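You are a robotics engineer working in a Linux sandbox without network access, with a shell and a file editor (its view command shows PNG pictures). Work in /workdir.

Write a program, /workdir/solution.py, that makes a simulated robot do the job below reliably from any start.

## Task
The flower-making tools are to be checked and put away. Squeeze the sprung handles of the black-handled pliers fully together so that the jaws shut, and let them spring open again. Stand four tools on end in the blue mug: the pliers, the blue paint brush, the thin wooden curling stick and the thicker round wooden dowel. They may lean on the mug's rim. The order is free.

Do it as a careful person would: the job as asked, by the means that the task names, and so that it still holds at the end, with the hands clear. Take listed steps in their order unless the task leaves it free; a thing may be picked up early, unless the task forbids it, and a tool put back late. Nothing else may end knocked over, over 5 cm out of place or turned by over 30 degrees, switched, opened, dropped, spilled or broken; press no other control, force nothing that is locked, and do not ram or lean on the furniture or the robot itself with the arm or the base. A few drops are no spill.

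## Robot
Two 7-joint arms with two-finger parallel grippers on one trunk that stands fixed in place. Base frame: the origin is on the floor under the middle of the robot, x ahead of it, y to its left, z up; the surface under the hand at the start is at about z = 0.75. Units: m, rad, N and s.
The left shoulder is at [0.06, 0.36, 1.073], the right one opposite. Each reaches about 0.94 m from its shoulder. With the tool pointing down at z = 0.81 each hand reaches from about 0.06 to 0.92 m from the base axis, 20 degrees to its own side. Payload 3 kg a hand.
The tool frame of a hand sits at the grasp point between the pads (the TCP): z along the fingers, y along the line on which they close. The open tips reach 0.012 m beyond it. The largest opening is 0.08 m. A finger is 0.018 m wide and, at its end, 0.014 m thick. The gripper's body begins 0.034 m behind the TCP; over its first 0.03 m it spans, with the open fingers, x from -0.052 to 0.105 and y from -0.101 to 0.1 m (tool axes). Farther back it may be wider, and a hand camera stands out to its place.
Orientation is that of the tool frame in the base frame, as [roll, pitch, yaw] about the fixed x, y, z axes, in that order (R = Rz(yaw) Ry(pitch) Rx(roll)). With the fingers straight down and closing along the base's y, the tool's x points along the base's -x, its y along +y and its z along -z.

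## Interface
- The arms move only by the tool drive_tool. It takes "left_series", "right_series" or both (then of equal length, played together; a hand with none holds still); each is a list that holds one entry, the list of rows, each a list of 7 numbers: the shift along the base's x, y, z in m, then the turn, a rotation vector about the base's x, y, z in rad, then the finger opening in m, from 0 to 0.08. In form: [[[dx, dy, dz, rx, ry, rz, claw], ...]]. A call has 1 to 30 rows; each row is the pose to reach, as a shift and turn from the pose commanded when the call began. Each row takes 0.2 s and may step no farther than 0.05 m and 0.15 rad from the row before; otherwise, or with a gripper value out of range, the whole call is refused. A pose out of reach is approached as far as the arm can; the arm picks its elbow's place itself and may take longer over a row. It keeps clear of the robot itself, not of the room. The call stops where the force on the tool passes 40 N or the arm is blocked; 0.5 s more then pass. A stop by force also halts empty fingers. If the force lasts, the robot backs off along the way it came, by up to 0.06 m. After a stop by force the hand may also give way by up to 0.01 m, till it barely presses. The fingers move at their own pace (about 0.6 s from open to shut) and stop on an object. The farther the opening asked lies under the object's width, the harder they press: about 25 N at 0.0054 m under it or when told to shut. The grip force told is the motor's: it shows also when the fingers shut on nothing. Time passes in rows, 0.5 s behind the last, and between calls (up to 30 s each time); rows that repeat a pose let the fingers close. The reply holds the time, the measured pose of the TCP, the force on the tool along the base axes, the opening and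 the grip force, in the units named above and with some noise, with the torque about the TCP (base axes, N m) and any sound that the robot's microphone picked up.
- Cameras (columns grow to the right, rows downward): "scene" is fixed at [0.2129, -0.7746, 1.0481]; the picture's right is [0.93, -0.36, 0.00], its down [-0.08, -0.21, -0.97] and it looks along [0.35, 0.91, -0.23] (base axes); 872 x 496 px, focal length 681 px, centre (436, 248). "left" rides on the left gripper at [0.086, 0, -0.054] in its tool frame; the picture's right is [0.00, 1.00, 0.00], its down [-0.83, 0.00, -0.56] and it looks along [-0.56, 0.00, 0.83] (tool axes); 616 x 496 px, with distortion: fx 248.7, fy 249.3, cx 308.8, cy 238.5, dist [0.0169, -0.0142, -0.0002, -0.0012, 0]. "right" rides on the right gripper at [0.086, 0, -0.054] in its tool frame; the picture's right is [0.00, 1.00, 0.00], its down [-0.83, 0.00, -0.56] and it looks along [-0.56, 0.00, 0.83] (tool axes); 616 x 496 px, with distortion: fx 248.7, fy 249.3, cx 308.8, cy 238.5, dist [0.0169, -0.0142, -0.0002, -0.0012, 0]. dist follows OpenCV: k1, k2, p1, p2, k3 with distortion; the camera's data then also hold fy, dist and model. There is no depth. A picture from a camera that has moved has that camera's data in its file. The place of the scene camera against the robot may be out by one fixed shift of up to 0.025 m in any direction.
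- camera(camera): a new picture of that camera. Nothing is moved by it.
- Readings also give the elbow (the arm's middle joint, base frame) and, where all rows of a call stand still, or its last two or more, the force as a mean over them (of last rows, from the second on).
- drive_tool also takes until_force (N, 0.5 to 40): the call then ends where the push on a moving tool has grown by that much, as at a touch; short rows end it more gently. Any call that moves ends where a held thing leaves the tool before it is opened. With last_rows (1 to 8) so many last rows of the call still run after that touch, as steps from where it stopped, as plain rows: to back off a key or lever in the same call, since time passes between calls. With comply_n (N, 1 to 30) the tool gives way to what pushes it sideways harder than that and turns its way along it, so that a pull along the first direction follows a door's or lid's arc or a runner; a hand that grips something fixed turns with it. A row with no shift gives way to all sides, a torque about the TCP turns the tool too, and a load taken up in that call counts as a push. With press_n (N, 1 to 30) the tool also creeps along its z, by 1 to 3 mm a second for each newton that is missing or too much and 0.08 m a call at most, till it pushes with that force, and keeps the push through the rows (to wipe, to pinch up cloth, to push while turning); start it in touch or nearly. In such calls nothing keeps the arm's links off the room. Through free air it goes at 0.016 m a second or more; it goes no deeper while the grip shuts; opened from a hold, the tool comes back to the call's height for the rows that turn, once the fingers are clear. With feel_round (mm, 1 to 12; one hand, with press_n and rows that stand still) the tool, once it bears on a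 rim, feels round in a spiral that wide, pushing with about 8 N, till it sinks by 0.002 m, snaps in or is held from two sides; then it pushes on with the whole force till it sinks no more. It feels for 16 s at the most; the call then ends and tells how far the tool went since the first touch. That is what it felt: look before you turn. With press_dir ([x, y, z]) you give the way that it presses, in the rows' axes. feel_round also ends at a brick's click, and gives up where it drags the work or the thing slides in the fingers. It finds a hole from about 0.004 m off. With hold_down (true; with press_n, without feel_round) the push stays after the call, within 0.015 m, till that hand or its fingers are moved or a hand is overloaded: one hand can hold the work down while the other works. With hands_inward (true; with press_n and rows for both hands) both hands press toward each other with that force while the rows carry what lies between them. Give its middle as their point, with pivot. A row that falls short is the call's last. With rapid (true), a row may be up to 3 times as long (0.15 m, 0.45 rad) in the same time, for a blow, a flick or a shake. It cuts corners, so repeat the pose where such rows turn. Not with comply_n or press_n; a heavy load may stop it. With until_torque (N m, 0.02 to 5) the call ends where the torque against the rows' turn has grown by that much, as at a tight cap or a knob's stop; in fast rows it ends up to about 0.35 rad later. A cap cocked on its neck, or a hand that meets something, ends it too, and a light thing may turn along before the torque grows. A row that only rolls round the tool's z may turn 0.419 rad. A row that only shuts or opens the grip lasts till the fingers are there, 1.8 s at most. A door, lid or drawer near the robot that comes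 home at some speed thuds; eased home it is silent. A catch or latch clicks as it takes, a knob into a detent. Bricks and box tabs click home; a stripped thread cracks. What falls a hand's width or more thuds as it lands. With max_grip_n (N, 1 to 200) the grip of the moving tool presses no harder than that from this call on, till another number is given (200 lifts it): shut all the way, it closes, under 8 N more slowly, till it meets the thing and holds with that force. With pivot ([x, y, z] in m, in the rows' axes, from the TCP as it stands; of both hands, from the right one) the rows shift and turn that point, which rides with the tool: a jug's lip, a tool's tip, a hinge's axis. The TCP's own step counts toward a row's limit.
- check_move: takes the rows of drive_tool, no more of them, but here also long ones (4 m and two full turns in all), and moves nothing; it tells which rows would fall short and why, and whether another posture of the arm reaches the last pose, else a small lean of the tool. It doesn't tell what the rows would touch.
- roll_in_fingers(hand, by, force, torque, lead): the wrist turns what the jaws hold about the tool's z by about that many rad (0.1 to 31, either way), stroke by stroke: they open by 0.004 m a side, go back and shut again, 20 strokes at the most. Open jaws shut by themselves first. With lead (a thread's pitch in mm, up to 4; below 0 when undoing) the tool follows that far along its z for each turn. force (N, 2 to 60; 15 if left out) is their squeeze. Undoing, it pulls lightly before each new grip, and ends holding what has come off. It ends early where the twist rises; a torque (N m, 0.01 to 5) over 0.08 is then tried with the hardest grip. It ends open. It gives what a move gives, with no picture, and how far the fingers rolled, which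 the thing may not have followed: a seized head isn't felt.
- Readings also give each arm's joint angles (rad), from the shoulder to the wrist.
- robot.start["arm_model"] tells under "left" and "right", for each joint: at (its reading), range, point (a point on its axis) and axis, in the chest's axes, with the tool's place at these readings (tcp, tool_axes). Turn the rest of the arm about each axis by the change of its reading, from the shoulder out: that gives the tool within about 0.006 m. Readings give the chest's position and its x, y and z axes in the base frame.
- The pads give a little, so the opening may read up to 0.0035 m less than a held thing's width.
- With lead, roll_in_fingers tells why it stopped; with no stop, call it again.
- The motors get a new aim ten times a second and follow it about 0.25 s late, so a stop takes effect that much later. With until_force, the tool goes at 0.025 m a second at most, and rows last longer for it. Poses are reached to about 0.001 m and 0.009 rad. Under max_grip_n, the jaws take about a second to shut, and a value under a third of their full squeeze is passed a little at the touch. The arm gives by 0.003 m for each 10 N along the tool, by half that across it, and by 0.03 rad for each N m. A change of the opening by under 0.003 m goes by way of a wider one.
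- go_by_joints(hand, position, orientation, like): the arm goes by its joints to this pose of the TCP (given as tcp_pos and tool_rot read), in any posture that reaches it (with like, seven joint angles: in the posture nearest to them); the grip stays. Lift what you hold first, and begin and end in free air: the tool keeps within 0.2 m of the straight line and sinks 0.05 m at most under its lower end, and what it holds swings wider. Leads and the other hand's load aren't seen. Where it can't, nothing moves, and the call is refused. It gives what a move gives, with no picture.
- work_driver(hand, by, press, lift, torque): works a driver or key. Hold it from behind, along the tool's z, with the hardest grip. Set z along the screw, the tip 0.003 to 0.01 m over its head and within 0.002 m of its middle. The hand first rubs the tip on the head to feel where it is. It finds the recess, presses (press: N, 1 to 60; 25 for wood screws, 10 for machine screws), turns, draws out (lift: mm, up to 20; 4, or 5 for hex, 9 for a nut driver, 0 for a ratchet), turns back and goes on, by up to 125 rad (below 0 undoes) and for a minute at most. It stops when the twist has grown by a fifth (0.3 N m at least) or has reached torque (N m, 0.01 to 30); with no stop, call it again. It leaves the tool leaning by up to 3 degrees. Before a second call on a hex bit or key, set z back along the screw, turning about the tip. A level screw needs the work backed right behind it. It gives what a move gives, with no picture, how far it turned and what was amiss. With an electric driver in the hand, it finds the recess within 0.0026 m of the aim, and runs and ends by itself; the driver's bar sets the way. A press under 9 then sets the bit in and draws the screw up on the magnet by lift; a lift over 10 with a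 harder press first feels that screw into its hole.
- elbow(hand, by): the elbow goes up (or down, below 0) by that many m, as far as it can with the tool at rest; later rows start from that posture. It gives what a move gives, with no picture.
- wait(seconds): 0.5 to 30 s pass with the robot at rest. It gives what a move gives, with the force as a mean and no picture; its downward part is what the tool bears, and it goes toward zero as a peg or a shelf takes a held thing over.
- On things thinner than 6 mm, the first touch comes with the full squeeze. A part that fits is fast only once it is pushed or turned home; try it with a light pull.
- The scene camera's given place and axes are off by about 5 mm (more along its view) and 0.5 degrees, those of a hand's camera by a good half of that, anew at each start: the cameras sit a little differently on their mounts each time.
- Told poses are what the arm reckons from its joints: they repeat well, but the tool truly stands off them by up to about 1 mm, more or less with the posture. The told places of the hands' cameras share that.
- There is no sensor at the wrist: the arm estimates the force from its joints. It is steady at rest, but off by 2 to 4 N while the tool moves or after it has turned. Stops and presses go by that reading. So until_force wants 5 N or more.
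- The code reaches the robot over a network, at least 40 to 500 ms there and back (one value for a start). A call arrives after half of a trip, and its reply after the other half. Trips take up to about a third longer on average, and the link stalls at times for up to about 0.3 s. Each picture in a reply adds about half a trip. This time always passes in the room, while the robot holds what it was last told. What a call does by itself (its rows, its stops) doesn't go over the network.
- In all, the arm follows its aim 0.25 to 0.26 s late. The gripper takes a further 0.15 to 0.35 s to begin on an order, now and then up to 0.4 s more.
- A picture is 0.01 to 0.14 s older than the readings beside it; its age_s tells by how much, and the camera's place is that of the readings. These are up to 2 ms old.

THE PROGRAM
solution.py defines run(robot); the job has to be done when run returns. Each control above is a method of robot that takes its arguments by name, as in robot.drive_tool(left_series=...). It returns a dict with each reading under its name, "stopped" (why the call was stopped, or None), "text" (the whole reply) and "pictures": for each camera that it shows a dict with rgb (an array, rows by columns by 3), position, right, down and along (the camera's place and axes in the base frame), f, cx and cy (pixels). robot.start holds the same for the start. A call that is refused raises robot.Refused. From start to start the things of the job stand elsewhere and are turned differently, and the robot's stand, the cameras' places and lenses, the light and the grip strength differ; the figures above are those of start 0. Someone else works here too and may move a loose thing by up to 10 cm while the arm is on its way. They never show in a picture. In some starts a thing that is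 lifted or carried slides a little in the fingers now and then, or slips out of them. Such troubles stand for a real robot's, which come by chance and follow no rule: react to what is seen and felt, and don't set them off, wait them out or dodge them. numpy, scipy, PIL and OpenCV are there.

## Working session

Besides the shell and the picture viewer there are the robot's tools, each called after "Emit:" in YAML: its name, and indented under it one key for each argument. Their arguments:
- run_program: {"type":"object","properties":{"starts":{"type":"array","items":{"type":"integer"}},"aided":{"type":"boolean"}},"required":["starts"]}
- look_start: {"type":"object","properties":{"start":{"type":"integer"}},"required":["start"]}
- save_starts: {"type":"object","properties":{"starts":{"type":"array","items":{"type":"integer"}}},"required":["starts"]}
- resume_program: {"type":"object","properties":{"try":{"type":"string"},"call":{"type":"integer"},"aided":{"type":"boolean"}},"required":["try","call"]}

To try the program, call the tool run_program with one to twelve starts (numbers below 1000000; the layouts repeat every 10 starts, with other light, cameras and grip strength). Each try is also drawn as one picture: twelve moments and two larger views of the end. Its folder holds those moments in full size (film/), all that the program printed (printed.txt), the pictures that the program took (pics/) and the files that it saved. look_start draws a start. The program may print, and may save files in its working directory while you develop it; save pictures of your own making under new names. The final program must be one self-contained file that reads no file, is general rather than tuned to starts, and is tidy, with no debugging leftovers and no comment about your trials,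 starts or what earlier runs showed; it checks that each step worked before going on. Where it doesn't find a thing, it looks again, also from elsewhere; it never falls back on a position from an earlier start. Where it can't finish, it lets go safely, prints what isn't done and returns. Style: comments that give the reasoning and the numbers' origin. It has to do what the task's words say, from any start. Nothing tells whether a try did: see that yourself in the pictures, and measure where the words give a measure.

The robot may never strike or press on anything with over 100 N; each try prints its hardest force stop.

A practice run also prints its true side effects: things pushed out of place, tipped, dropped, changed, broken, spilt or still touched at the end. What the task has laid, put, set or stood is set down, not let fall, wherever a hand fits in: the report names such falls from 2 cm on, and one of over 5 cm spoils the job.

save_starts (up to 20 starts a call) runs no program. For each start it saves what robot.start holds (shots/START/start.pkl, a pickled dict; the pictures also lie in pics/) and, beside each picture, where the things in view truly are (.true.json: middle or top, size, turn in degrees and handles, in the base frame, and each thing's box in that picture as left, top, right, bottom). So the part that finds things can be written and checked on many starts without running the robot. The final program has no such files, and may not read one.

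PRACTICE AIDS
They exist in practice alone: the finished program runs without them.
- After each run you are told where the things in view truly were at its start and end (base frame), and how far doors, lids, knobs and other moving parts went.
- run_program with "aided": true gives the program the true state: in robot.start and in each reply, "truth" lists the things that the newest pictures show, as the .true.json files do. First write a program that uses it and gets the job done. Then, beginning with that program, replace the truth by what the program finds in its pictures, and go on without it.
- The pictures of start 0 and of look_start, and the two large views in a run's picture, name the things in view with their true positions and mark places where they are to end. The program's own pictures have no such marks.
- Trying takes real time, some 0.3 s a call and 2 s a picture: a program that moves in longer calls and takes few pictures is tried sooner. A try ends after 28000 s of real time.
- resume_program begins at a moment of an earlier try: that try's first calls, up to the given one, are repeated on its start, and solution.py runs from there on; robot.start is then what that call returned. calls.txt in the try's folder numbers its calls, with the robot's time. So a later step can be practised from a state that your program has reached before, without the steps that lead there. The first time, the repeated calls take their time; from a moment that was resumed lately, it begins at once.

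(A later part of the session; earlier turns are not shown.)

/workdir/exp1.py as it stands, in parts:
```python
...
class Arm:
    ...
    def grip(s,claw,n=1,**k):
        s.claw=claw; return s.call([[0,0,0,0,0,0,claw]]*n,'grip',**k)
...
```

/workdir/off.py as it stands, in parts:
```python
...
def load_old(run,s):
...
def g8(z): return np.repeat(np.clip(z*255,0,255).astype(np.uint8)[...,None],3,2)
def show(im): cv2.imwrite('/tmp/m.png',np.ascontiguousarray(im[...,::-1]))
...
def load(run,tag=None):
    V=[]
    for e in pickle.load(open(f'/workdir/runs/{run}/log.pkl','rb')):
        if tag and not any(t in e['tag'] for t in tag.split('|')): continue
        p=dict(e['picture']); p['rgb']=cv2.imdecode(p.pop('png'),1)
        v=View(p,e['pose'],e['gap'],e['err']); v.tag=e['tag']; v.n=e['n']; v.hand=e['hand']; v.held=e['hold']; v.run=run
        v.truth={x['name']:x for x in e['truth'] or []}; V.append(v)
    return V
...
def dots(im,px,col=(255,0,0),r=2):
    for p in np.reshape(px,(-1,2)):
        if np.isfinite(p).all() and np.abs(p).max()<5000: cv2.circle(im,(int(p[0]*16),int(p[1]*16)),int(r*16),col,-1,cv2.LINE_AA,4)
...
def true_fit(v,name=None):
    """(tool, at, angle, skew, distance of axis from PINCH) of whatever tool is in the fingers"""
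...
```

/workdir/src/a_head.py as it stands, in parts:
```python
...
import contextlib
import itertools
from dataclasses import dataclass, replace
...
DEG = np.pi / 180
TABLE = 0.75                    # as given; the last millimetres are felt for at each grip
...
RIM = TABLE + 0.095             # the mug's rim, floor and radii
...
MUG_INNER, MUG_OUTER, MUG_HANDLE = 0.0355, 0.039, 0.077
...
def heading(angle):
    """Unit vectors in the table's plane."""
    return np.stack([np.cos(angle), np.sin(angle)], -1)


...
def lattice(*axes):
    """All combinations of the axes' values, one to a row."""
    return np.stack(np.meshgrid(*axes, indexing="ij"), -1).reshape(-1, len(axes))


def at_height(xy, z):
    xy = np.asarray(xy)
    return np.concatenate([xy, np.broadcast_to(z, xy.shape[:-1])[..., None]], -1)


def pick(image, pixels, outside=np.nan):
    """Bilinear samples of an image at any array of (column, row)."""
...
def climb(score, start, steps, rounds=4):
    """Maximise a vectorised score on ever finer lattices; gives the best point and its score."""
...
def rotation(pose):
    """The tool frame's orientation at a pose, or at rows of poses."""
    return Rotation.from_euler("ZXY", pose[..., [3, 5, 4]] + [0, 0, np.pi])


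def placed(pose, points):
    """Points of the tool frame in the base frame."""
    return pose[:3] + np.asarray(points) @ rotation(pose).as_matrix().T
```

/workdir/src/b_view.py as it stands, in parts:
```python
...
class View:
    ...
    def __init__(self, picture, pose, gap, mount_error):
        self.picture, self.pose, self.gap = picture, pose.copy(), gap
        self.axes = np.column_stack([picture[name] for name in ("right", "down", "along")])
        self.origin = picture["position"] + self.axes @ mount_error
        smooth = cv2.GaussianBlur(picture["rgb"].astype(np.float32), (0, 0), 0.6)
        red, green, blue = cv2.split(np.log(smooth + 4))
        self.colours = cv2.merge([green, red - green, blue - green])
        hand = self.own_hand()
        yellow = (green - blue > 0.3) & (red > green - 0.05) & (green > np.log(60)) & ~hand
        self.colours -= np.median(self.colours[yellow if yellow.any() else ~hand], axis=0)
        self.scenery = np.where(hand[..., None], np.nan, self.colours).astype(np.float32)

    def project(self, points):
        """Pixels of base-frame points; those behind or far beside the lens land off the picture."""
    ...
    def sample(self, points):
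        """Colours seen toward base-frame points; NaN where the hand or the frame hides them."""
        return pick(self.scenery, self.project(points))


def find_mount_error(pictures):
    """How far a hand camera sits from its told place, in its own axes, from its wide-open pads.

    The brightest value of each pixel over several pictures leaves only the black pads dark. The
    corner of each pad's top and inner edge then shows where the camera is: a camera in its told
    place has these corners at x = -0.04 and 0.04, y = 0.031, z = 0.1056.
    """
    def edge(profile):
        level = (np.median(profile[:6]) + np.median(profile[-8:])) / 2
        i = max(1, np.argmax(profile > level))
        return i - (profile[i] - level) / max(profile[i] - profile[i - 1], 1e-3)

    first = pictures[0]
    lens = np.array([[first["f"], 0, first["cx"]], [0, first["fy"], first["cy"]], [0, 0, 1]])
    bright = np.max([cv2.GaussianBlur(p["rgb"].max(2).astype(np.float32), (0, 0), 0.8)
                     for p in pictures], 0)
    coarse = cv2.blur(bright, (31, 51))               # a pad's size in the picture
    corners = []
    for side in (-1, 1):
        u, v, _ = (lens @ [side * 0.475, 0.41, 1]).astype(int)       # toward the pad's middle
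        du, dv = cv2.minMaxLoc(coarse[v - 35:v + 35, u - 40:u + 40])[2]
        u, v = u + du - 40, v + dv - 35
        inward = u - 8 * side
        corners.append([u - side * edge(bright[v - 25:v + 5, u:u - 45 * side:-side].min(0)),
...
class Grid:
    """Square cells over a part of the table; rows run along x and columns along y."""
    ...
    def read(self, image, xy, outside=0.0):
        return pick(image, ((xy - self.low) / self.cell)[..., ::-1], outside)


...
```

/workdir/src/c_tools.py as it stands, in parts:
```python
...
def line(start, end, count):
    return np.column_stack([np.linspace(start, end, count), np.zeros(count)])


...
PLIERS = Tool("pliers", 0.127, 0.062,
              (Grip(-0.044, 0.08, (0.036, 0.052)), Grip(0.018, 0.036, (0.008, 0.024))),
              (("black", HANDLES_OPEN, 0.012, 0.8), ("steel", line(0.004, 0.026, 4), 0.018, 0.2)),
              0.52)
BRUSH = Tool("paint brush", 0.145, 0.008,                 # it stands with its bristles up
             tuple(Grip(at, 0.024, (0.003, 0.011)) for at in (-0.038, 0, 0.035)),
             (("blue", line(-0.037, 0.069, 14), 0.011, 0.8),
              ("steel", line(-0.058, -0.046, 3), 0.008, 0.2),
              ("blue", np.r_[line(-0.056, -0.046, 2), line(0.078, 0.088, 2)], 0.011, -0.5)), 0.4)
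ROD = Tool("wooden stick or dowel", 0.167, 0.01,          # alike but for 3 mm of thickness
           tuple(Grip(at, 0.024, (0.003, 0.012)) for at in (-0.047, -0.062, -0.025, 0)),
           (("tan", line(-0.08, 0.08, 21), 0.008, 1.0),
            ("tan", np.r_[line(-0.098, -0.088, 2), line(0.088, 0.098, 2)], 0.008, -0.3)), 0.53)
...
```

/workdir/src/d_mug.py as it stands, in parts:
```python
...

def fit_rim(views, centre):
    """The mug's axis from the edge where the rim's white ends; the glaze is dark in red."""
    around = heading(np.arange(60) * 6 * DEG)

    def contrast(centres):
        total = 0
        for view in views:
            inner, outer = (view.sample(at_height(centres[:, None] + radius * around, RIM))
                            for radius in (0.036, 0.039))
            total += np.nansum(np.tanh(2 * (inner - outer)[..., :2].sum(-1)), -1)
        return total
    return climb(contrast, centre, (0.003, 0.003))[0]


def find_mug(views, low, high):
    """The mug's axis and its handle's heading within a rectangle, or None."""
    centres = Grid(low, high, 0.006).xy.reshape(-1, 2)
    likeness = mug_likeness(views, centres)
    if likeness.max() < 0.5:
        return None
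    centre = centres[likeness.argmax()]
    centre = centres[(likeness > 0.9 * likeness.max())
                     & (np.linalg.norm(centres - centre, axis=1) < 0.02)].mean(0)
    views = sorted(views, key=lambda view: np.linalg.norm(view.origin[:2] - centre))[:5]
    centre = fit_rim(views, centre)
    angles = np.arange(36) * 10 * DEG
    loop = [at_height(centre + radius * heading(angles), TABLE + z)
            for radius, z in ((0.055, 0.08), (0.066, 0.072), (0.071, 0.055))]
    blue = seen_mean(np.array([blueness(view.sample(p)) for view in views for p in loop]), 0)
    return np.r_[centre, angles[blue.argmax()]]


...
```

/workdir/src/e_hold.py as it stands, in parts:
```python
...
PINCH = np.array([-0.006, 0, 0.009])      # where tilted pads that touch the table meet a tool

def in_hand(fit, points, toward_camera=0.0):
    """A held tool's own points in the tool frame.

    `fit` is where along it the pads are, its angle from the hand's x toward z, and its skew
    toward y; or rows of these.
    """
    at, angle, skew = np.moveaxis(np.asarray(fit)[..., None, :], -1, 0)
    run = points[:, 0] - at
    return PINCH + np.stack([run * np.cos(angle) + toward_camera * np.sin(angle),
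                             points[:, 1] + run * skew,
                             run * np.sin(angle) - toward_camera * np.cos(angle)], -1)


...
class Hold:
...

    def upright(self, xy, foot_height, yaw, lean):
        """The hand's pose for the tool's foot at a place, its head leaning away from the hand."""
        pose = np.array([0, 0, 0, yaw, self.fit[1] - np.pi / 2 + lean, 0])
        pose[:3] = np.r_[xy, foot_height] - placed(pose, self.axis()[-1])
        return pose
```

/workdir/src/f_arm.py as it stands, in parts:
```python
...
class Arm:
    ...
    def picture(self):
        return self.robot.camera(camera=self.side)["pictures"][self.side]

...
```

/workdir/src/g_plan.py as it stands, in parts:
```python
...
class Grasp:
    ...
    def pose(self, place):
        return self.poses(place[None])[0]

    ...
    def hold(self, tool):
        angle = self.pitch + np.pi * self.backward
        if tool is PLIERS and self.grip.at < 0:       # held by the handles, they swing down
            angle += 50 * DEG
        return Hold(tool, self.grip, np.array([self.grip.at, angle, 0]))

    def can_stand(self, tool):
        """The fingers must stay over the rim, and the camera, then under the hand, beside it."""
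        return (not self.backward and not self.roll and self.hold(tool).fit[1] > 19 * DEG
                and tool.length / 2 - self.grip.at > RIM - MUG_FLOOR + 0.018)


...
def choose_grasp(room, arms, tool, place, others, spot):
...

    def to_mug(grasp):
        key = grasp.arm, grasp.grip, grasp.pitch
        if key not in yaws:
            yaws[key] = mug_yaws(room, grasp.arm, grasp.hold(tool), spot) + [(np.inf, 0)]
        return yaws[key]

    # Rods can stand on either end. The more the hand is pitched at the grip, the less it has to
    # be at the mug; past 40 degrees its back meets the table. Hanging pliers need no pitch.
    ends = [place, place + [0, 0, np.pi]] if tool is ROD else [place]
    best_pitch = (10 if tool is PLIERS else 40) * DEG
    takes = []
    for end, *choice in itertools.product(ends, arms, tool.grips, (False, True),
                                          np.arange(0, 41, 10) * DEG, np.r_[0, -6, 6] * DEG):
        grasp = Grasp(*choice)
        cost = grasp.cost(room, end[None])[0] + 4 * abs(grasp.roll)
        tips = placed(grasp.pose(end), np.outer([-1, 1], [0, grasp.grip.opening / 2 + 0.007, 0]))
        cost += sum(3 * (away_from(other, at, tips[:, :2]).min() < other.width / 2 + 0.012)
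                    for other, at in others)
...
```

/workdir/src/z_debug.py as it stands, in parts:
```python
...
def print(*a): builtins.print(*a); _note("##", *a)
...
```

View /tmp/m.png

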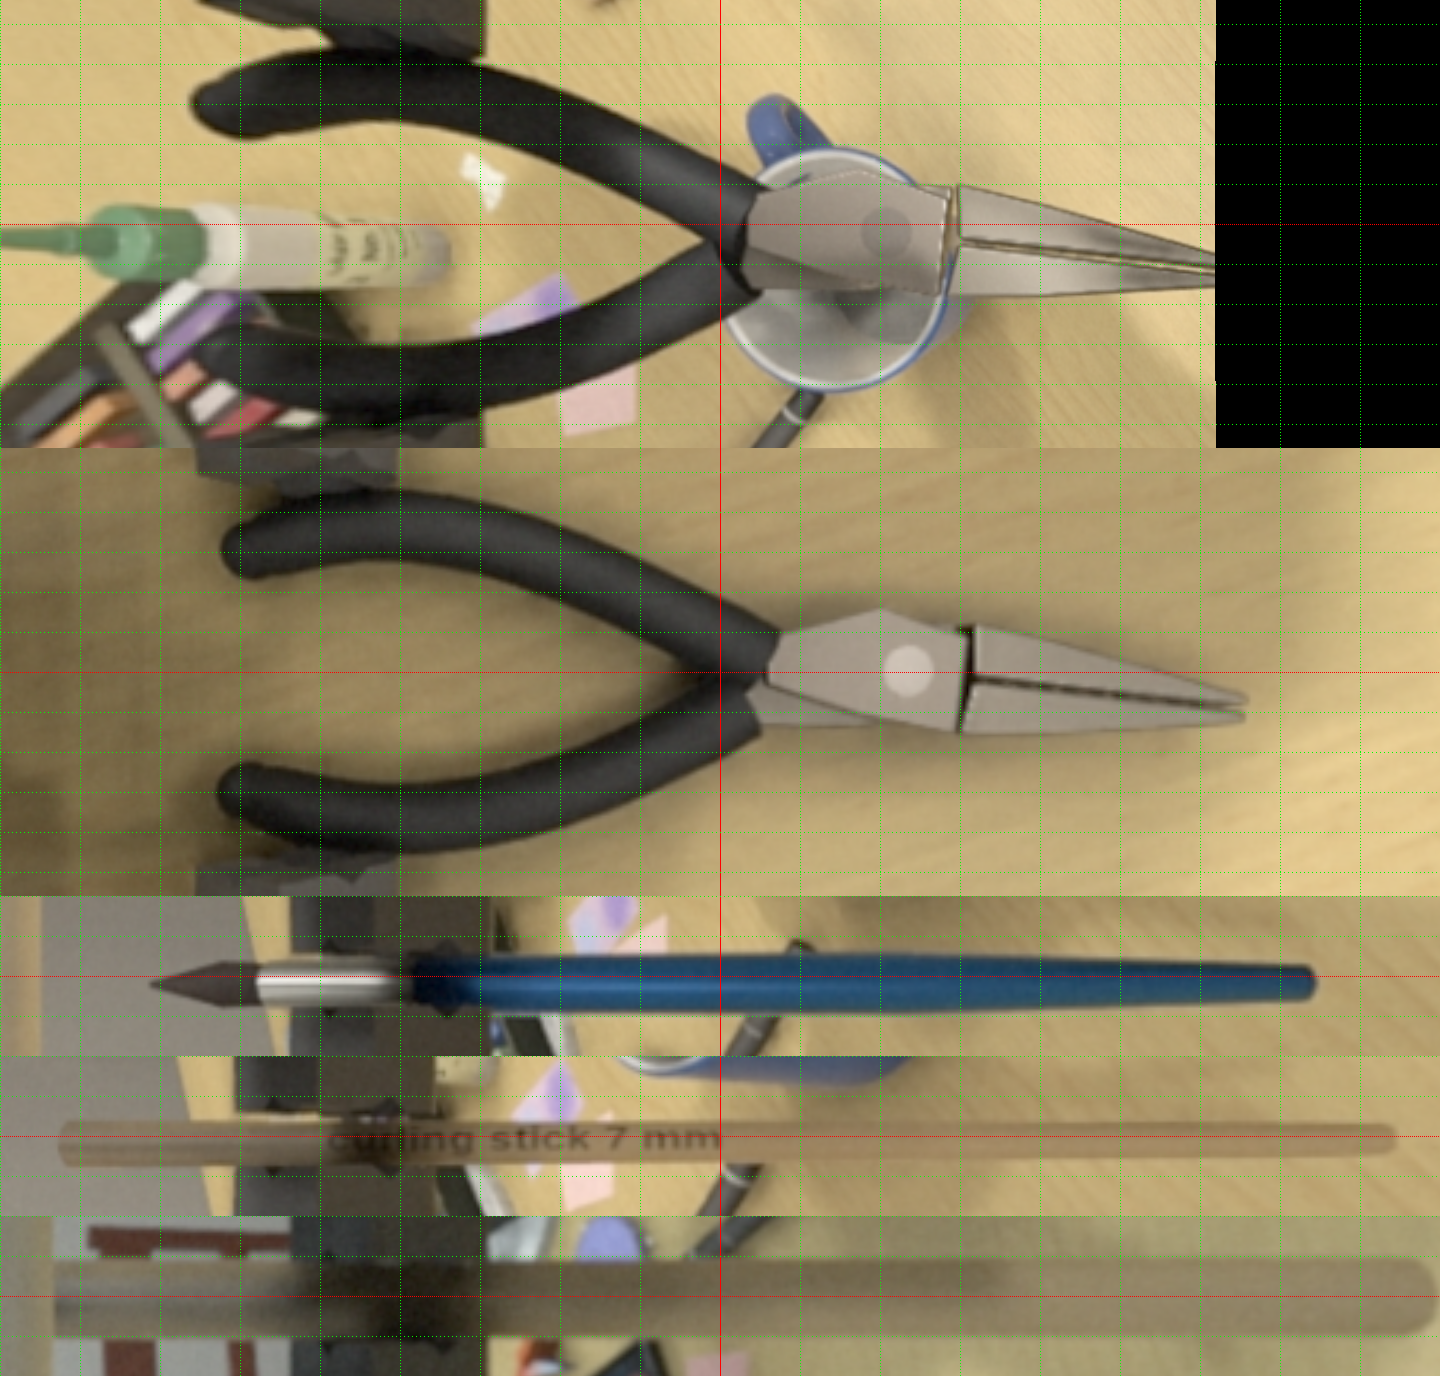

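```bash
cd /workdir && python3 - <<'E'
s=open('src/b_view.py').read()
s=s.replace('''        return pick(self.scenery, self.project(points))

''','''        return pick(self.scenery, self.project(points))

    @functools.cached_property
    def edges(self):
        """Products of the colour slopes (xx, xy, yy), scaled to a trace of 1 on any clear edge."""
        weighted = self.colours * np.float32([1, 4, 2])       # hues vary less than light does
        dx, dy = (cv2.Sobel(weighted, -1, *order, scale=1 / 8) for order in ((1, 0), (0, 1)))
        tensor = cv2.GaussianBlur(np.stack([dx * dx, dx * dy, dy * dy], -1).sum(2), (0, 0), 1.1)
        strongest = cv2.dilate(tensor[..., 0] + tensor[..., 2], np.ones((5, 5), np.uint8))
        tensor /= strongest[..., None] + 0.025 ** 2           # the slopes of the table's grain
        return np.where(np.isnan(self.scenery), np.nan, tensor)

    def outline_score(self, outlines):
        """Pixels of each outline that follow an edge, less a charge for those that don't.

        Outlines are runs of base-frame points; a NaN point parts one stroke from the next.
        """
        pixels = np.nan_to_num(self.project(outlines), nan=-1e4).astype(np.float32)
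        u, v = np.moveaxis(np.diff(pixels, axis=-2), -1, 0)
        middles = (pixels[..., 1:, :] + pixels[..., :-1, :]) / 2
        xx, xy, yy = np.moveaxis(pick(self.edges, middles), -1, 0)
        length = np.hypot(u, v) + 1e-3
        lengthwise = (xx * u * u + 2 * xy * u * v + yy * v * v) / length ** 2
        return np.nansum(length * (np.clip(xx + yy - 4 * lengthwise, 0, 1) - 0.3), -1)

''')
open('src/b_view.py','w').write(s)
s=open('src/a_head.py').read()
s=s.replace("import itertools","import functools\nimport itertools")
open('src/a_head.py','w').write(s)

s=open('src/d_mug.py').read()
old=s[s.index("def fit_rim"):s.index("def find_mug")]
new='''def fit_mug(views, centre, within):
    """The mug's axis from its outline: the rim's two edges, the wall's sides and its foot."""
    def outline(view):
        toward = view.origin[:2] - centre
        facing = np.arctan2(toward[1], toward[0])
        side = np.arccos(min(1, MUG_OUTER / np.linalg.norm(toward)))
        ring, down = np.linspace(0, 2 * np.pi, 61), np.linspace(RIM, TABLE + 0.002, 16)
        strokes = [(MUG_OUTER - 0.0005, ring, RIM - 0.001), (MUG_INNER, ring, RIM - 0.001)]
        if side > 0.5:
            strokes.append((MUG_OUTER, facing + side * np.clip(np.arange(-24, 25) / 9, -1, 1),
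                            np.r_[down, np.full(17, down[-1]), down[::-1]]))
        return np.vstack([np.r_[at_height(radius * heading(angles), heights), BREAK]
                          for radius, angles, heights in strokes])

    outlines = [outline(view) for view in views]

    def score(centres):
        return sum(view.outline_score(at_height(centres, 0)[:, None] + points)
                   for view, points in zip(views, outlines))

    centres = Grid(centre - within, centre + within, 0.001).xy.reshape(-1, 2)
    return climb(score, centres[np.argmax(score(centres))], (0.0004, 0.0004), 1)


'''
s=s.replace(old,new).replace("centre = fit_rim(views, centre)","centre, _ = fit_mug(views, centre, 0.02)")
open('src/d_mug.py','w').write(s)
s=open('src/a_head.py').read()
s=s.replace("\nRIM =","BREAK = np.full((1, 3), np.nan)       # parts the strokes of an outline\n\nRIM =")
open('src/a_head.py','w').write(s)

s=open('src/e_hold.py').read()
old=s[s.index("def in_hand"):s.index("    def upright")]
new='''def stroke(x, y):
    """A smooth line through points given in mm, as (x, y, 0) in m at steps of about 4 mm."""
    xs = np.linspace(x[0], x[-1], int(abs(x[-1] - x[0]) / 4) + 2)
    return np.r_[at_height(np.c_[xs, np.interp(xs, x, y)], 0) / 1000, BREAK]


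def round_outline(x, radius):
    """The sides of a turned shape, and the half of each end's edge that faces the camera."""
    arc = heading(np.linspace(0, np.pi, 6))
    ends = [np.r_[np.c_[np.full(6, x[i]), radius[i] * arc] / 1000, BREAK] for i in (0, -1)]
    return np.vstack([stroke(x, radius), stroke(x, np.negative(radius)), *ends, *ends])


def pliers_outline(bend):
    """Shut pliers; their jaws bend to one side or, turned over, to the other."""
    outer = np.array([[-61, -51, -41, -31, -21, -11, -1, 6, 19, 29, 39, 49, 63],
                      [18.5, 21.5, 22.6, 21.7, 18.7, 14.5, 9.5, 6, 7, 6.7, 5.8, 4.3, 1.9]])
    inner = np.array([[-59, -51, -41, -31, -21, -11, -3], [11.5, 13, 14.2, 13, 9.8, 5.2, 0.5]])
    return np.vstack([stroke(x, side * y + bend * np.maximum(x - 21, 0))
                      for x, y in (outer, inner) for side in (-1, 1)])


OUTLINES = {PLIERS: [pliers_outline(0.1), pliers_outline(-0.1)],
            BRUSH: [round_outline([-72, -62, -38, 20, 72.5], [0.3, 2.8, 3.4, 3.8, 2.1])],
            ROD: [round_outline([-84.5, 84.5], [4.9, 4.9]),           # the dowel, and
                  round_outline([-82.5, 0, 82.5], [2.9, 2.8, 1.9]),   # the stick either way round
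                  round_outline([-82.5, 0, 82.5], [1.9, 2.8, 2.9])]}


def in_hand(fit, points):
    """A held tool's own points (their z is toward the camera) in the tool frame.

    `fit` is where along it the pads are, its angle from the hand's x toward z, and its skew and
    offset toward y; or rows of these.
    """
    at, angle, skew, offset = np.moveaxis(fit[..., None, :], -1, 0)
    run = points[:, 0] - at
    return PINCH + np.stack([run * np.cos(angle) + points[:, 2] * np.sin(angle),
                             points[:, 1] + run * skew + offset,
                             run * np.sin(angle) - points[:, 2] * np.cos(angle)], -1)


@dataclass
class Hold:
    tool: Tool
    grip: Grip
    fit: np.ndarray

    def axis(self):
        """Points from the tool's head to its foot, in the tool frame."""
        return in_hand(self.fit, at_height(line(-0.5, 0.5, 7) * self.tool.length, 0))

    def measure(self, view):
        """Follow the tool's sliding and swinging in the fingers; gives how well it shows."""
        def score(outline, fits):
            change = np.abs(fits - self.fit) @ [500, 15, 0, 0]        # in doubt, it hasn't moved
            return view.outline_score(placed(view.pose, in_hand(fits, outline))) - change

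        skews = np.arange(-5, 6) * 0.02 if self.tool is PLIERS else np.arange(-2, 3) * 0.008
        fits = lattice(self.fit[0] + np.arange(-5, 3) * 0.005, np.arange(0, 120, 2.5) * DEG,
                       skews, np.arange(-2, 3) * 0.001)
        scores = [functools.partial(score, outline) for outline in OUTLINES[self.tool]]
        self.fit, shown = max((climb(score, start, (0.0015, 0.7 * DEG, 0.004, 0.0003), 2)
                               for score in scores for start in fits[np.argsort(score(fits))[-3:]]),
                              key=lambda found: found[1])
        return shown

'''
s=s.replace(old,new)
open('src/e_hold.py','w').write(s)
s=open('src/g_plan.py').read()
s=s.replace('''        if tool is PLIERS and self.grip.at < 0:       # held by the handles, they swing down
            angle += 50 * DEG
''','').replace("angle, 0]))","angle, 0, 0]))").replace("self.hold(tool).fit[1] > 19","self.pitch > 19").replace("(10 if tool is PLIERS else 40)","(30 if tool is PLIERS else 40)").replace(" Hanging pliers need no pitch.","")
open('src/g_plan.py','w').write(s)
E
cat > /tmp/t9.py <<'E'
exec(open('/workdir/off.py').read())
V=load('005_start0','stand_in')+[v for v in load_old('003_start0',0)]
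for v in V:
    tf=true_fit(v)
    if not tf or v.gap>0.05 or 0.012<v.gap<0.04: continue
    d,tool,fit,n=tf; h=Hold(tool,tool.grips[0],np.r_[fit[0]+0.004,40*DEG,0,0]); t0=time.time(); sc=h.measure(v)
    e=rotation(v.pose).apply(h.axis()[-1]-Hold(tool,0,np.r_[fit,0]).axis()[-1])
    print(getattr(v,'n',''),n[-6:],'true',fit/[1e-3,DEG,DEG],'est',h.fit/[1e-3,DEG,DEG,1e-3],round(sc),'foot err',np.round(e*1e3),f'z {v.pose[2]:.2f} {time.time()-t0:.1f}s')
for v in load('005_start0','stand_in|look_into'):
    c=np.array([0.634,-0.104]); m,sc=fit_mug([v],c+0.008,0.02); print(v.n,np.round((m-c)*1e3,1),round(sc),end=' | ')
E
python3 /tmp/t9.py
```

```text
51 pliers true [-43.493  10.116  -1.734] est [-42.993  10.75   -1.49    1.45 ] 269 foot err [ 2.  1. -1.] z 0.98 1.1s
55 pliers true [-42.861  10.375  -0.99 ] est [-43.111  10.75   -1.146   1.7  ] 265 foot err [ 1.  1. -1.] z 0.97 0.9s
58 pliers true [-43.439   9.995  -0.678] est [-43.689  10.75   -1.031   1.7  ] 263 foot err [ 1.  1. -1.] z 0.94 1.0s
61 pliers true [-43.051  10.193  -1.478] est [-44.051  27.5    -0.229   1.15 ] 134 foot err [  6.  -1. -32.] z 0.87 0.8s
78  brush true [-38.853  40.917  -0.093] est [-42.103  49.6    -0.573   1.   ] 248 foot err [ 10.  -8. -12.] z 0.99 0.2s
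82  brush true [-40.241  40.726  -0.235] est [-61.991  51.1    -0.458   0.55 ] 257 foot err [ 16. -13. -23.] z 0.98 0.2s
85  brush true [-40.249  40.578  -0.161] est [-62.749  54.3    -0.802   1.45 ] 244 foot err [ 23. -19. -22.] z 0.94 0.2s
88  brush true [-40.475  41.315  -0.093] est [-34.975 115.7    -1.375   1.15 ] -20 foot err [ 87. -71.  73.] z 0.87 0.2s
108  dowel true [-39.781  40.047  -1.014] est [-35.781  37.15   -0.917   0.7  ] 228 foot err [-2.  1.  7.] z 0.98 0.7s
112  dowel true [-39.506  40.435  -0.973] est [-52.006  45.35   -0.802   0.85 ] 219 foot err [ 11.   2. -12.] z 0.98 0.6s
115  dowel true [-39.249  40.002  -0.56 ] est [-44.499  45.     -0.229   0.45 ] 206 foot err [11.  2. -5.] z 0.97 0.6s
117  dowel true [-39.244  39.937  -0.493] est [-36.494  45.     -0.229   0.55 ] 210 foot err [11.  2.  3.] z 0.97 0.7s
121  dowel true [-39.587  42.317   0.048] est [-37.587  40.75   -0.229   0.4  ] 149 foot err [-1.  0.  4.] z 0.99 0.8s
125  dowel true [-39.751  42.902  -0.114] est [-48.751  45.75    0.115   0.3  ] 161 foot err [ 6. -1. -9.] z 0.98 0.8s
128  dowel true [-39.762  42.622  -0.203] est [-39.512  41.75   -0.115  -0.15 ] 155 foot err [-2.  1.  0.] z 0.94 0.8s
131  dowel true [-39.442  42.669  -0.131] est [-35.442 116.8     0.344  -1.85 ] -4 foot err [112. -34.  86.] z 0.88 0.7s
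148  stick true [-45.838  42.088   0.192] est [-44.838  41.45    0.      0.85 ] 194 foot err [-0.  1.  2.] z 0.99 0.6s
151  stick true [-46.152  42.088  -0.128] est [-43.652  41.05    0.      1.   ] 232 foot err [1. 1. 3.] z 0.99 0.6s
155  stick true [-46.153  41.289  -0.124] est [-50.153  44.3    -0.115   1.15 ] 238 foot err [ 6. -3. -5.] z 0.99 0.6s
158  stick true [-45.394  41.804   0.023] est [-66.394  30.35    1.261   0.55 ] 205 foot err [-23.  23. -14.] z 0.95 0.6s
160  stick true [-45.137  41.461   0.01 ] est [-40.387  43.25    0.688   0.55 ] 205 foot err [ 5. -1.  4.] z 0.94 0.6s
164  stick true [-45.767  41.572   0.205] est [-43.767  41.1     0.      1.15 ] 225 foot err [1. 0. 2.] z 0.98 0.6s
168  stick true [-45.804  28.091   0.061] est [-61.804  35.4    -0.344   1.   ] 267 foot err [  9.  -7. -20.] z 0.99 0.6s
171  stick true [-46.175  30.197   0.085] est [-42.175  27.15    0.115   1.   ] 217 foot err [-0.  2.  8.] z 0.96 0.6s
174  stick true [-45.749  17.713   0.182] est [-45.999  13.9     0.573   0.7  ] 265 foot err [-2.  4.  8.] z 0.90 0.6s
 pliers true [-49.967  39.985   0.526] est [-50.967  40.35    0.115   0.7  ] 284 foot err [ 0.  1. -1.] z 0.77 0.9s
 pliers true [-49.967  39.985   0.526] est [-50.217  39.6     0.229   0.55 ] 273 foot err [0. 0. 1.] z 0.77 0.8s
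 pliers true [-49.967  39.985   0.526] est [-50.217  39.25    0.229   0.55 ] 255 foot err [0. 0. 1.] z 0.77 0.8s
 pliers true [-51.195  39.9     0.968] est [-52.195  39.6     0.917   0.3  ] 289 foot err [1. 1. 1.] z 0.77 0.8s
 pliers true [-51.628  56.058   0.855] est [-51.878  51.8     1.719   0.   ] 271 foot err [2. 2. 8.] z 0.79 0.9s
 pliers true [-52.012  83.151   0.988] est [-50.762  78.6     1.833   0.85 ] 135 foot err [-4.  7. -5.] z 1.02 0.7s
 pliers true [-52.562  82.879   0.906] est [-50.062  77.1     2.292   0.85 ] 125 foot err [-6.  9. -6.] z 0.91 0.8s
 pliers true [-52.329 103.065   0.413] est [-51.329  97.5     3.209   0.55 ] -56 foot err [-1.  9. -9.] z 0.87 0.9s
  brush true [-32.026  39.935   0.412] est [-50.276  50.7    -0.229   0.15 ] 218 foot err [  4.  16. -23.] z 0.77 0.2s
  brush true [-32.098  39.878  -0.161] est [-37.348  49.3    -0.344  -0.3  ] 232 foot err [  1.   4. -18.] z 0.79 0.2s
  brush true [-33.672  40.21   -0.059] est [-54.672  51.8    -0.344   1.45 ] 250 foot err [ 20. -15. -18.] z 1.02 0.2s
  brush true [-33.847  39.808  -0.242] est [-34.847  55.7    -0.344   0.85 ] 137 foot err [ 23. -18.   3.] z 0.91 0.2s
  brush true [-33.469  39.693   0.278] est [-29.469 115.35   -1.146   1.4  ] -31 foot err [ 76. -63.  81.] z 0.87 0.2s
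  stick true [-62.255  39.706  -0.114] est [-80.255  46.05   -0.802  -0.55 ] 213 foot err [  8. -15. -18.] z 0.77 0.6s
  stick true [-62.438  40.107  -0.002] est [-80.438  46.1    -0.688  -0.4  ] 85 foot err [  8. -15. -17.] z 0.79 0.6s
  stick true [-62.553  45.98   -0.099] est [-86.553  53.2    -0.229   0.7  ] 282 foot err [ 19. -15. -20.] z 1.06 0.6s
  stick true [-62.902  45.978  -0.12 ] est [-65.152  56.1    -0.573   1.3  ] 250 foot err [ 20. -16.   3.] z 0.95 0.6s
  stick true [-62.459  45.98   -0.057] est [-63.459  79.65   -1.49    1.3  ] 134 foot err [ 60. -51.  32.] z 0.91 0.6s
  dowel true [-64.261  39.763  -0.138] est [-55.261  14.3    -0.573   0.4  ] 197 foot err [22. -1. 60.] z 0.77 0.6s
  dowel true [-64.192  40.105  -0.641] est [-70.192  22.15   -1.146   1.3  ] 134 foot err [ 1. -0. 47.] z 0.80 0.6s
  dowel true [-64.415  39.98   -0.243] est [-65.415  40.     -0.229   0.55 ] 171 foot err [-0.  1. -1.] z 1.07 0.6s
  dowel true [-64.615  39.98   -0.206] est [-51.365  47.1     0.115   0.7  ] 133 foot err [15.  8. 14.] z 0.96 0.6s
  dowel true [-64.969  39.694   0.205] est [-65.969  51.8    -0.229   0.7  ] 23 foot err [29. 12.  2.] z 0.91 0.6s
51 [1.4 0. ] 109 | 55 [-1.4  2.6] 0 | 58 [0.4 1. ] -1 | 61 [-1.  2.] 68 | 65 [2.4 1. ] 67 | 78 [2. 0.] 87 | 82 [1.4 0.6] 129 | 85 [-1.  2.] 66 | 88 [ 2.  -0.4] -12 | 92 [2. 1.] 57 | 108 [1.4 0.4] 61 | 112 [0.4 1. ] 81 | 115 [0.4 1.4] 93 | 117 [0.4 1. ] 102 | 121 [-1.  -0.4] 64 | 125 [0.4 1.4] 46 | 128 [-3.4  1. ] 17 | 131 [-1.  0.] -21 | 135 [0.6 1.4] 74 | 148 [2. 0.] 67 | 151 [ 1.4 -0.4] 75 | 155 [1.6 1. ] 69 | 158 [-2.   1.6] 55 | 160 [-1.6  1.6] 52 | 164 [ 1.4 -0.4] 73 | 168 [1.6 0.6] 72 | 171 [1.4 1.4] 56 | 174 [2.  0.6] 15 | 178 [2.6 2.4] 90 | 
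```

```bash
cd /workdir && cat > /tmp/t10.py <<'E'
exec(open('/workdir/off.py').read())
V={v.n:v for v in load('005_start0','stand_in')}
ims=[]
for v in [V[i] for i in(78,82,112,158)]:
    d,tool,fit,n=true_fit(v); h=Hold(tool,tool.grips[0],np.r_[fit[0]+0.004,40*DEG,0,0]); h.measure(v)
    a=cv2.resize(v.picture['rgb'],None,fx=2,fy=2); E=v.edges; b=cv2.resize(g8(np.nan_to_num(E[...,0]-3*E[...,2],nan=0.3)),None,fx=2,fy=2)
    dots(b,v.project(placed(v.pose,in_hand(h.fit,OUTLINES[tool][1 if 'stick' in n else 0])))*2+.5,r=1.5)
    dots(a,v.project(placed(v.pose,in_hand(np.r_[fit,0.001],OUTLINES[tool][1 if 'stick' in n else 0])))*2+.5,(0,255,0),r=1)
    ims+=[a[:,540:700],b[:,540:700]]
show(np.hstack(ims))
E
python3 /tmp/t10.py
```

```text
(no output)
```

View /tmp/m.png

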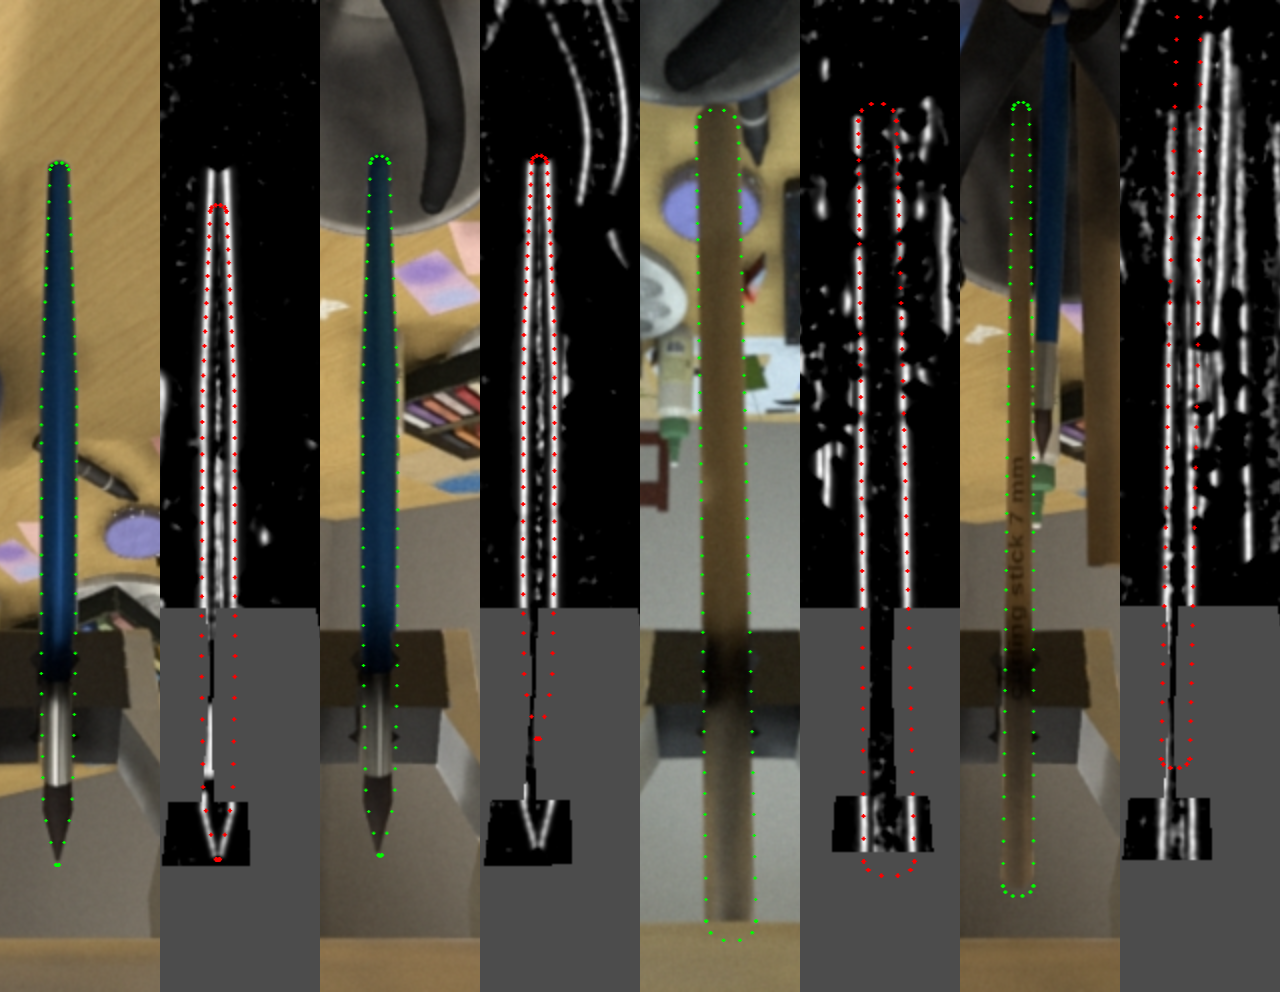

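```bash
cd /workdir && python3 - <<'E'
s=open('src/b_view.py').read()
old=s[s.index("        weighted = self.colours * np"):s.index("    def outline_score")]
new='''        red, green, blue = cv2.split(self.smooth)
        mixed = cv2.merge([green, 3 * (red - green), 2 * (green - blue)])    # hues vary the less
        dx, dy = (cv2.Sobel(mixed, -1, *order, scale=1 / 8) for order in ((1, 0), (0, 1)))
        tensor = cv2.GaussianBlur(np.stack([dx * dx, dx * dy, dy * dy], -1).sum(2), (0, 0), 1.0)
        trace = tensor[..., 0] + tensor[..., 2]
        grain = 1 + 2 * np.median(trace)
        return tensor / (cv2.dilate(trace, np.ones((5, 5), np.uint8)) + grain)[..., None]

'''
s=s.replace(old,new).replace("        smooth = cv2.Gauss","        self.smooth = cv2.Gauss").replace("np.log(smooth + 4)","np.log(self.smooth + 4)")
open('src/b_view.py','w').write(s)
s=open('src/e_hold.py').read()
s=s.replace("[500, 15, 0, 0]","[1000, 20 if self.tool is PLIERS else 80, 0, 0]")
open('src/e_hold.py','w').write(s)
s=open('/tmp/t9.py').read()
s=s.replace("""    print(getattr(v,'n',''),n[-6:],'true',fit/[1e-3,DEG,DEG],'est',h.fit/[1e-3,DEG,DEG,1e-3],round(sc),'foot err',np.round(e*1e3),f'z {v.pose[2]:.2f} {time.time()-t0:.1f}s')""","""    print(getattr(v,'n',''),n[-5:],f'{fit[0]*1e3:.0f}/{fit[1]/DEG:.0f} {h.fit[0]*1e3:.0f}/{h.fit[1]/DEG:.0f} s{sc:.0f} e{np.linalg.norm(e)*1e3:.0f}',end=' | ')""")
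open('/tmp/t9.py','w').write(s)
E
python3 /tmp/t9.py
```

```text
51 liers -43/10 -43/10 s203 e2 | 55 liers -43/10 -43/10 s206 e2 | 58 liers -43/10 -44/11 s192 e2 | 61 liers -43/10 -43/9 s186 e3 | 78 brush -39/41 -38/40 s318 e2 | 82 brush -40/41 -40/40 s308 e2 | 85 brush -40/41 -40/41 s279 e1 | 88 brush -40/41 -41/48 s-97 e13 | 108 dowel -40/40 -39/39 s261 e2 | 112 dowel -40/40 -43/41 s255 e5 | 115 dowel -39/40 -43/42 s244 e6 | 117 dowel -39/40 -43/42 s255 e6 | 121 dowel -40/42 -38/41 s132 e3 | 125 dowel -40/43 -44/44 s198 e4 | 128 dowel -40/43 -40/42 s177 e2 | 131 dowel -39/43 -35/51 s-14 e18 | 148 stick -46/42 -44/41 s178 e3 | 151 stick -46/42 -47/42 s228 e2 | 155 stick -46/41 -49/44 s258 e6 | 158 stick -45/42 -47/42 s216 e2 | 160 stick -45/41 -47/42 s217 e3 | 164 stick -46/42 -48/42 s235 e3 | 168 stick -46/28 -46/27 s278 e2 | 171 stick -46/30 -47/28 s240 e6 | 174 stick -46/18 -48/18 s273 e3 |  liers -50/40 -50/39 s228 e3 |  liers -50/40 -50/39 s222 e3 |  liers -50/40 -50/39 s216 e3 |  liers -51/40 -52/39 s245 e3 |  liers -52/56 -52/50 s236 e12 |  liers -52/83 -51/79 s100 e10 |  liers -53/83 -51/77 s96 e12 |  liers -52/103 -51/102 s-78 e5 |  brush -32/40 -35/42 s316 e5 |  brush -32/40 -32/39 s342 e2 |  brush -34/40 -33/39 s322 e3 |  brush -34/40 -33/42 s162 e4 |  brush -33/40 -39/73 s-75 e63 |  stick -62/40 -88/46 s188 e31 |  stick -62/40 -63/41 s133 e3 |  stick -63/46 -64/48 s317 e6 |  stick -63/46 -64/50 s283 e11 |  stick -62/46 -64/66 s114 e50 |  dowel -64/40 -62/12 s150 e69 |  dowel -64/40 -66/53 s55 e33 |  dowel -64/40 -65/40 s198 e1 |  dowel -65/40 -65/43 s113 e8 |  dowel -65/40 -66/52 s3 e31 | 51 [1. 0.] 153 | 55 [-1.8  2.6] 13 | 58 [1.4 1.4] 0 | 61 [1.4 0.4] 14 | 65 [1.6 1.4] 88 | 78 [1.4 0.4] 109 | 82 [1.4 0.6] 125 | 85 [-0.2  2.4] 22 | 88 [ 2.  -0.4] -52 | 92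 [1.6 1. ] 74 | 108 [0.4 0.4] 90 | 112 [0.6 1. ] 81 | 115 [0.6 1.4] 95 | 117 [0.6 1. ] 100 | 121 [-1.  -0.4] 81 | 125 [0.4 1.4] 43 | 128 [-3.4  1. ] -2 | 131 [-1.6  0. ] -46 | 135 [0.  1.6] 84 | 148 [1.  0.4] 84 | 151 [1. 0.] 96 | 155 [1.6 1. ] 66 | 158 [-2.   1.6] 39 | 160 [-1.6  1.6] 23 | 164 [1.4 0.4] 88 | 168 [1.6 0.6] 78 | 171 [1.6 1. ] 48 | 174 [2.4 0.6] -14 | 178 [2.6 2.4] 87 | 
```

```bash
cd /workdir && grep -v "sweep" runs/005_start0/trace.txt | sed -n '170,200p' | cut -c1-330; grep "^95 " runs/005_start0/trace.txt; grep -E "^(50|64|66|67|69|80|87|91|94|98|110|130|167) " runs/005_start0/trace.txt | sed 's/ F \[[^]]*\]//' | cut -c1-200
```

```text
162 can_go<stand_in_mug<put_away left every row is in reach
163 go<travel<stand_in_mug<put_away left t=233.1 [0.6145, 0.0171, 0.9847] [-39. -10.  -0.] F [0.0, -1.3, -0.6] gap 0.006 25.1 q [ 0.3  0.3  0.2  1.9 -0.1  0.7 -0.1]  
164 picture<look<stand_in_mug<put_away left
   > measure (1.734763692937519, array([-0.049, 44.   ,  0.   ]))
   > find_mug [ 0.6463 -0.1024  2.0944]
165 can_go<stand_in_mug<put_away left every row is in reach
166 go<travel<stand_in_mug<put_away left t=236.2 [0.6469, -0.1117, 1.0698] [-39. -41.   0.] F [1.1, -0.2, -1.3] gap 0.006 24.8 q [ 0.5  0.4  0.2  1.8 -0.2  0.2  0.2]  
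167 go<stand_in_mug<put_away left t=237.6 [0.6471, -0.1111, 0.9915] [-39. -41.   0.] F [-1.3, 0.4, -0.1] gap 0.006 24.8 q [ 0.6  0.5  0.1  1.9 -0.3  0.1  0.2]  
168 picture<look<stand_in_mug<put_away left
   > measure (1.4950638876471207, array([-0.054 , 73.5   , -0.8594]))
169 go<stand_in_mug<put_away left t=239.4 [0.6513, -0.1124, 1.0017] [-39. -11.  -0.] F [0.4, -0.8, -0.1] gap 0.006 24.8 q [ 0.5  0.6  0.2  1.4 -0.2  0.9  0.1]  
170 go<stand_in_mug<put_away left t=242.8 [0.6488, -0.1105, 0.9621] [-39. -12.   0.] F [0.8, 1.1, 0.1] gap 0.006 25.5 q [ 0.5  0.7  0.2  1.5 -0.2  0.8  0.1]  
171 picture<look<stand_in_mug<put_away left
172 go<stand_in_mug<put_away left t=246.9 [0.6441, -0.1064, 0.9114] [-39. -12.   0.] F [-1.2, -0.6, 1.2] gap 0.006 25.2 q [ 0.5  0.7  0.2  1.5 -0.2  0.7  0.1]  
173 go<stand_in_mug<put_away left t=249.5 [0.6456, -0.1072, 0.8988] [-39. -11.  -0.] F [0.1, -0.9, -0.9] gap 0.006 25.0 q [ 0.5  0.7  0.2  1.5 -0.2  0.7  0.1]  
174 picture<look<stand_in_mug<put_away left
175 fingers<stand_in_mug<put_away left t=250.9 [0.6456, -0.107, 0.8987] [-39. -11.  -0.] F [-0.1, -0.5, -1.1] gap 0.0241 0.1 q [ 0.5  0.7  0.2  1.5 -0.2  0.7  0.1]  
176 go<stand_in_mug<put_away left t=253.1 [0.638, -0.1014, 1.032] [-39. -11.  -0.] F [0.7, -0.8, -1.9] gap 0.0241 0.1 q [ 0.5  0.5  0.2  1.5 -0.2  0.9  0.1]  
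177 go<travel<look_into_mug<put_away left t=256.9 [0.6018, -0.1597, 0.9945] [-128.   12.    0.] F [3.2, 2.7, -0.3] gap 0.08 0.0 q [ 0.6  0.8  0.4  1.1 -0.5  1.3 -1.2]  
178 picture<look<look_into_mug<put_away left
   > free_spot [0.012 0.012]
179 go<go_to_rest<rest<put_away left t=258.3 [0.6018, -0.1599, 1.0797] [-128.   12.   -0.] F [4.1, 2.4, -1.7] gap 0.08 0.2 q [ 0.6  0.8  0.4  0.9 -0.5  1.5 -1.3]  
180 go_to_rest<rest<put_away left t=261.4 [0.4493, 0.5999, 1.0793] [ 0. -0. -0.] F [-1.2, 0.3, 0.0] gap 0.08 0.0 q [-0.2 -0.3 -0.3  2.4 -0.1  1.1 -0.5]  
   > find_mount_error [0.004  0.0001 0.0043]
   > find_mount_error [-0.0016 -0.0008  0.0014]
   > find_lying []
   > find_lying []
   > find_lying [(array([ 0.6946, -0.0291,  2.4086]), 0.829512357711792)]
   > find_mug [ 0.6361 -0.0937  4.5379]
210 go_to_rest<rest<survey right t=292.2 [0.4511, -0.5992, 1.0805] [-0. -0. -0.] F [-0.4, -3.6, -1.1] gap 0.08 0.0 q [ 0.1 -0.3 -0.6  2.3 -0.2  1.1 -0.4]  
## Putting away the wooden stick or dowel.
95 can_go<choose_grasp<g<hover_over left left hand would fall short: row 8, 9, 10, 11, 12, 13, 14, 15, 16, 17, 18, 19, 20, 21 (row 8: joint 5, 6 at its end (1 is at the shoulder); short by 0.201 m and 0.0 rad; another posture of the arm reaches the last pose)
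50 go<travel<stand_in_mug<put_away left t=63.4 [0.6121, 0.0145, 0.9849] [-39. -10.   0.] gap 0.0445 24.5 q [ 0.4  0.3  0.1  1.9 -0.   0.7 -0.1]  
64 go<travel<look_into_mug<put_away left t=85.2 [0.6796, -0.0449, 0.994] [51. 12.  0.] gap 0.0796 0.1 q [ 0.6  0.7 -0.   1.2  0.2  1.3  1.3]  
66 go<go_to_rest<rest<put_away left t=86.7 [0.6788, -0.0453, 1.0805] [51. 12.  0.] gap 0.0796 0.1 q [ 0.5  0.7 -0.   1.   0.2  1.5  1.4]  
67 go_to_rest<rest<put_away left t=90.1 [0.4497, 0.6007, 1.0794] [ 0.  0. -0.] gap 0.0796 0.1 q [-0.2 -0.3 -0.3  2.3 -0.1  1.1 -0.5]  
69 go<travel<hover_over<take left t=95.1 [0.4452, 0.1246, 0.8352] [-109.   40.   -0.] gap 0.0796 0.1 q [ 0.5  0.3  0.3  2.3 -0.9  1.  -0.5]  
80 go<travel<stand_in_mug<put_away left t=110.4 [0.6371, -0.1052, 1.0536] [-39. -41.   1.] gap 0.0059 25.6 q [ 0.5  0.4  0.2  1.9 -0.3  0.2  0.2]  
87 go<stand_in_mug<put_away left t=122.9 [0.6306, -0.1002, 0.8729] [-38. -43.   0.] gap 0.0059 25.1 q [ 0.7  0.7 -0.1  1.9 -0.3 -0.2  0.3]  
91 go<travel<look_into_mug<put_away left t=130.7 [0.681, -0.0452, 0.994] [51. 12. -0.] gap 0.0798 0.1 q [ 0.6  0.7 -0.2  1.2  0.3  1.3  1.3]  
94 go_to_rest<rest<put_away left t=135.3 [0.4493, 0.5997, 1.0806] [ 0.  0. -0.] gap 0.0798 0.1 q [-0.2 -0.3 -0.3  2.3 -0.1  1.1 -0.5]  
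98 go<travel<hover_over<take right t=143.8 [0.5368, -0.3051, 0.8355] [179.  40.  -0.] gap 0.08 0.0 q [ 0.1  0.3 -0.   2.4 -2.9  0.2 -0.2]  
110 go<travel<stand_in_mug<put_away right t=163.2 [0.6594, -0.0939, 1.0578] [  4. -47.   0.] gap 0.0088 24.9 q [ 0.5  0.2 -0.1  2.1 -1.2  0.2  1.4]  
130 go<stand_in_mug<put_away right t=188.7 [0.6373, -0.1012, 0.8835] [-17. -45.  -0.] gap 0.0088 24.8 q [ 1.2  0.6 -0.8  2.1 -1.2  0.2  2.1] stopped in row 7 (right hand): the force on the tool change
167 go<stand_in_mug<put_away left t=237.6 [0.6471, -0.1111, 0.9915] [-39. -41.   0.] gap 0.006 24.8 q [ 0.6  0.5  0.1  1.9 -0.3  0.1  0.2]  
```

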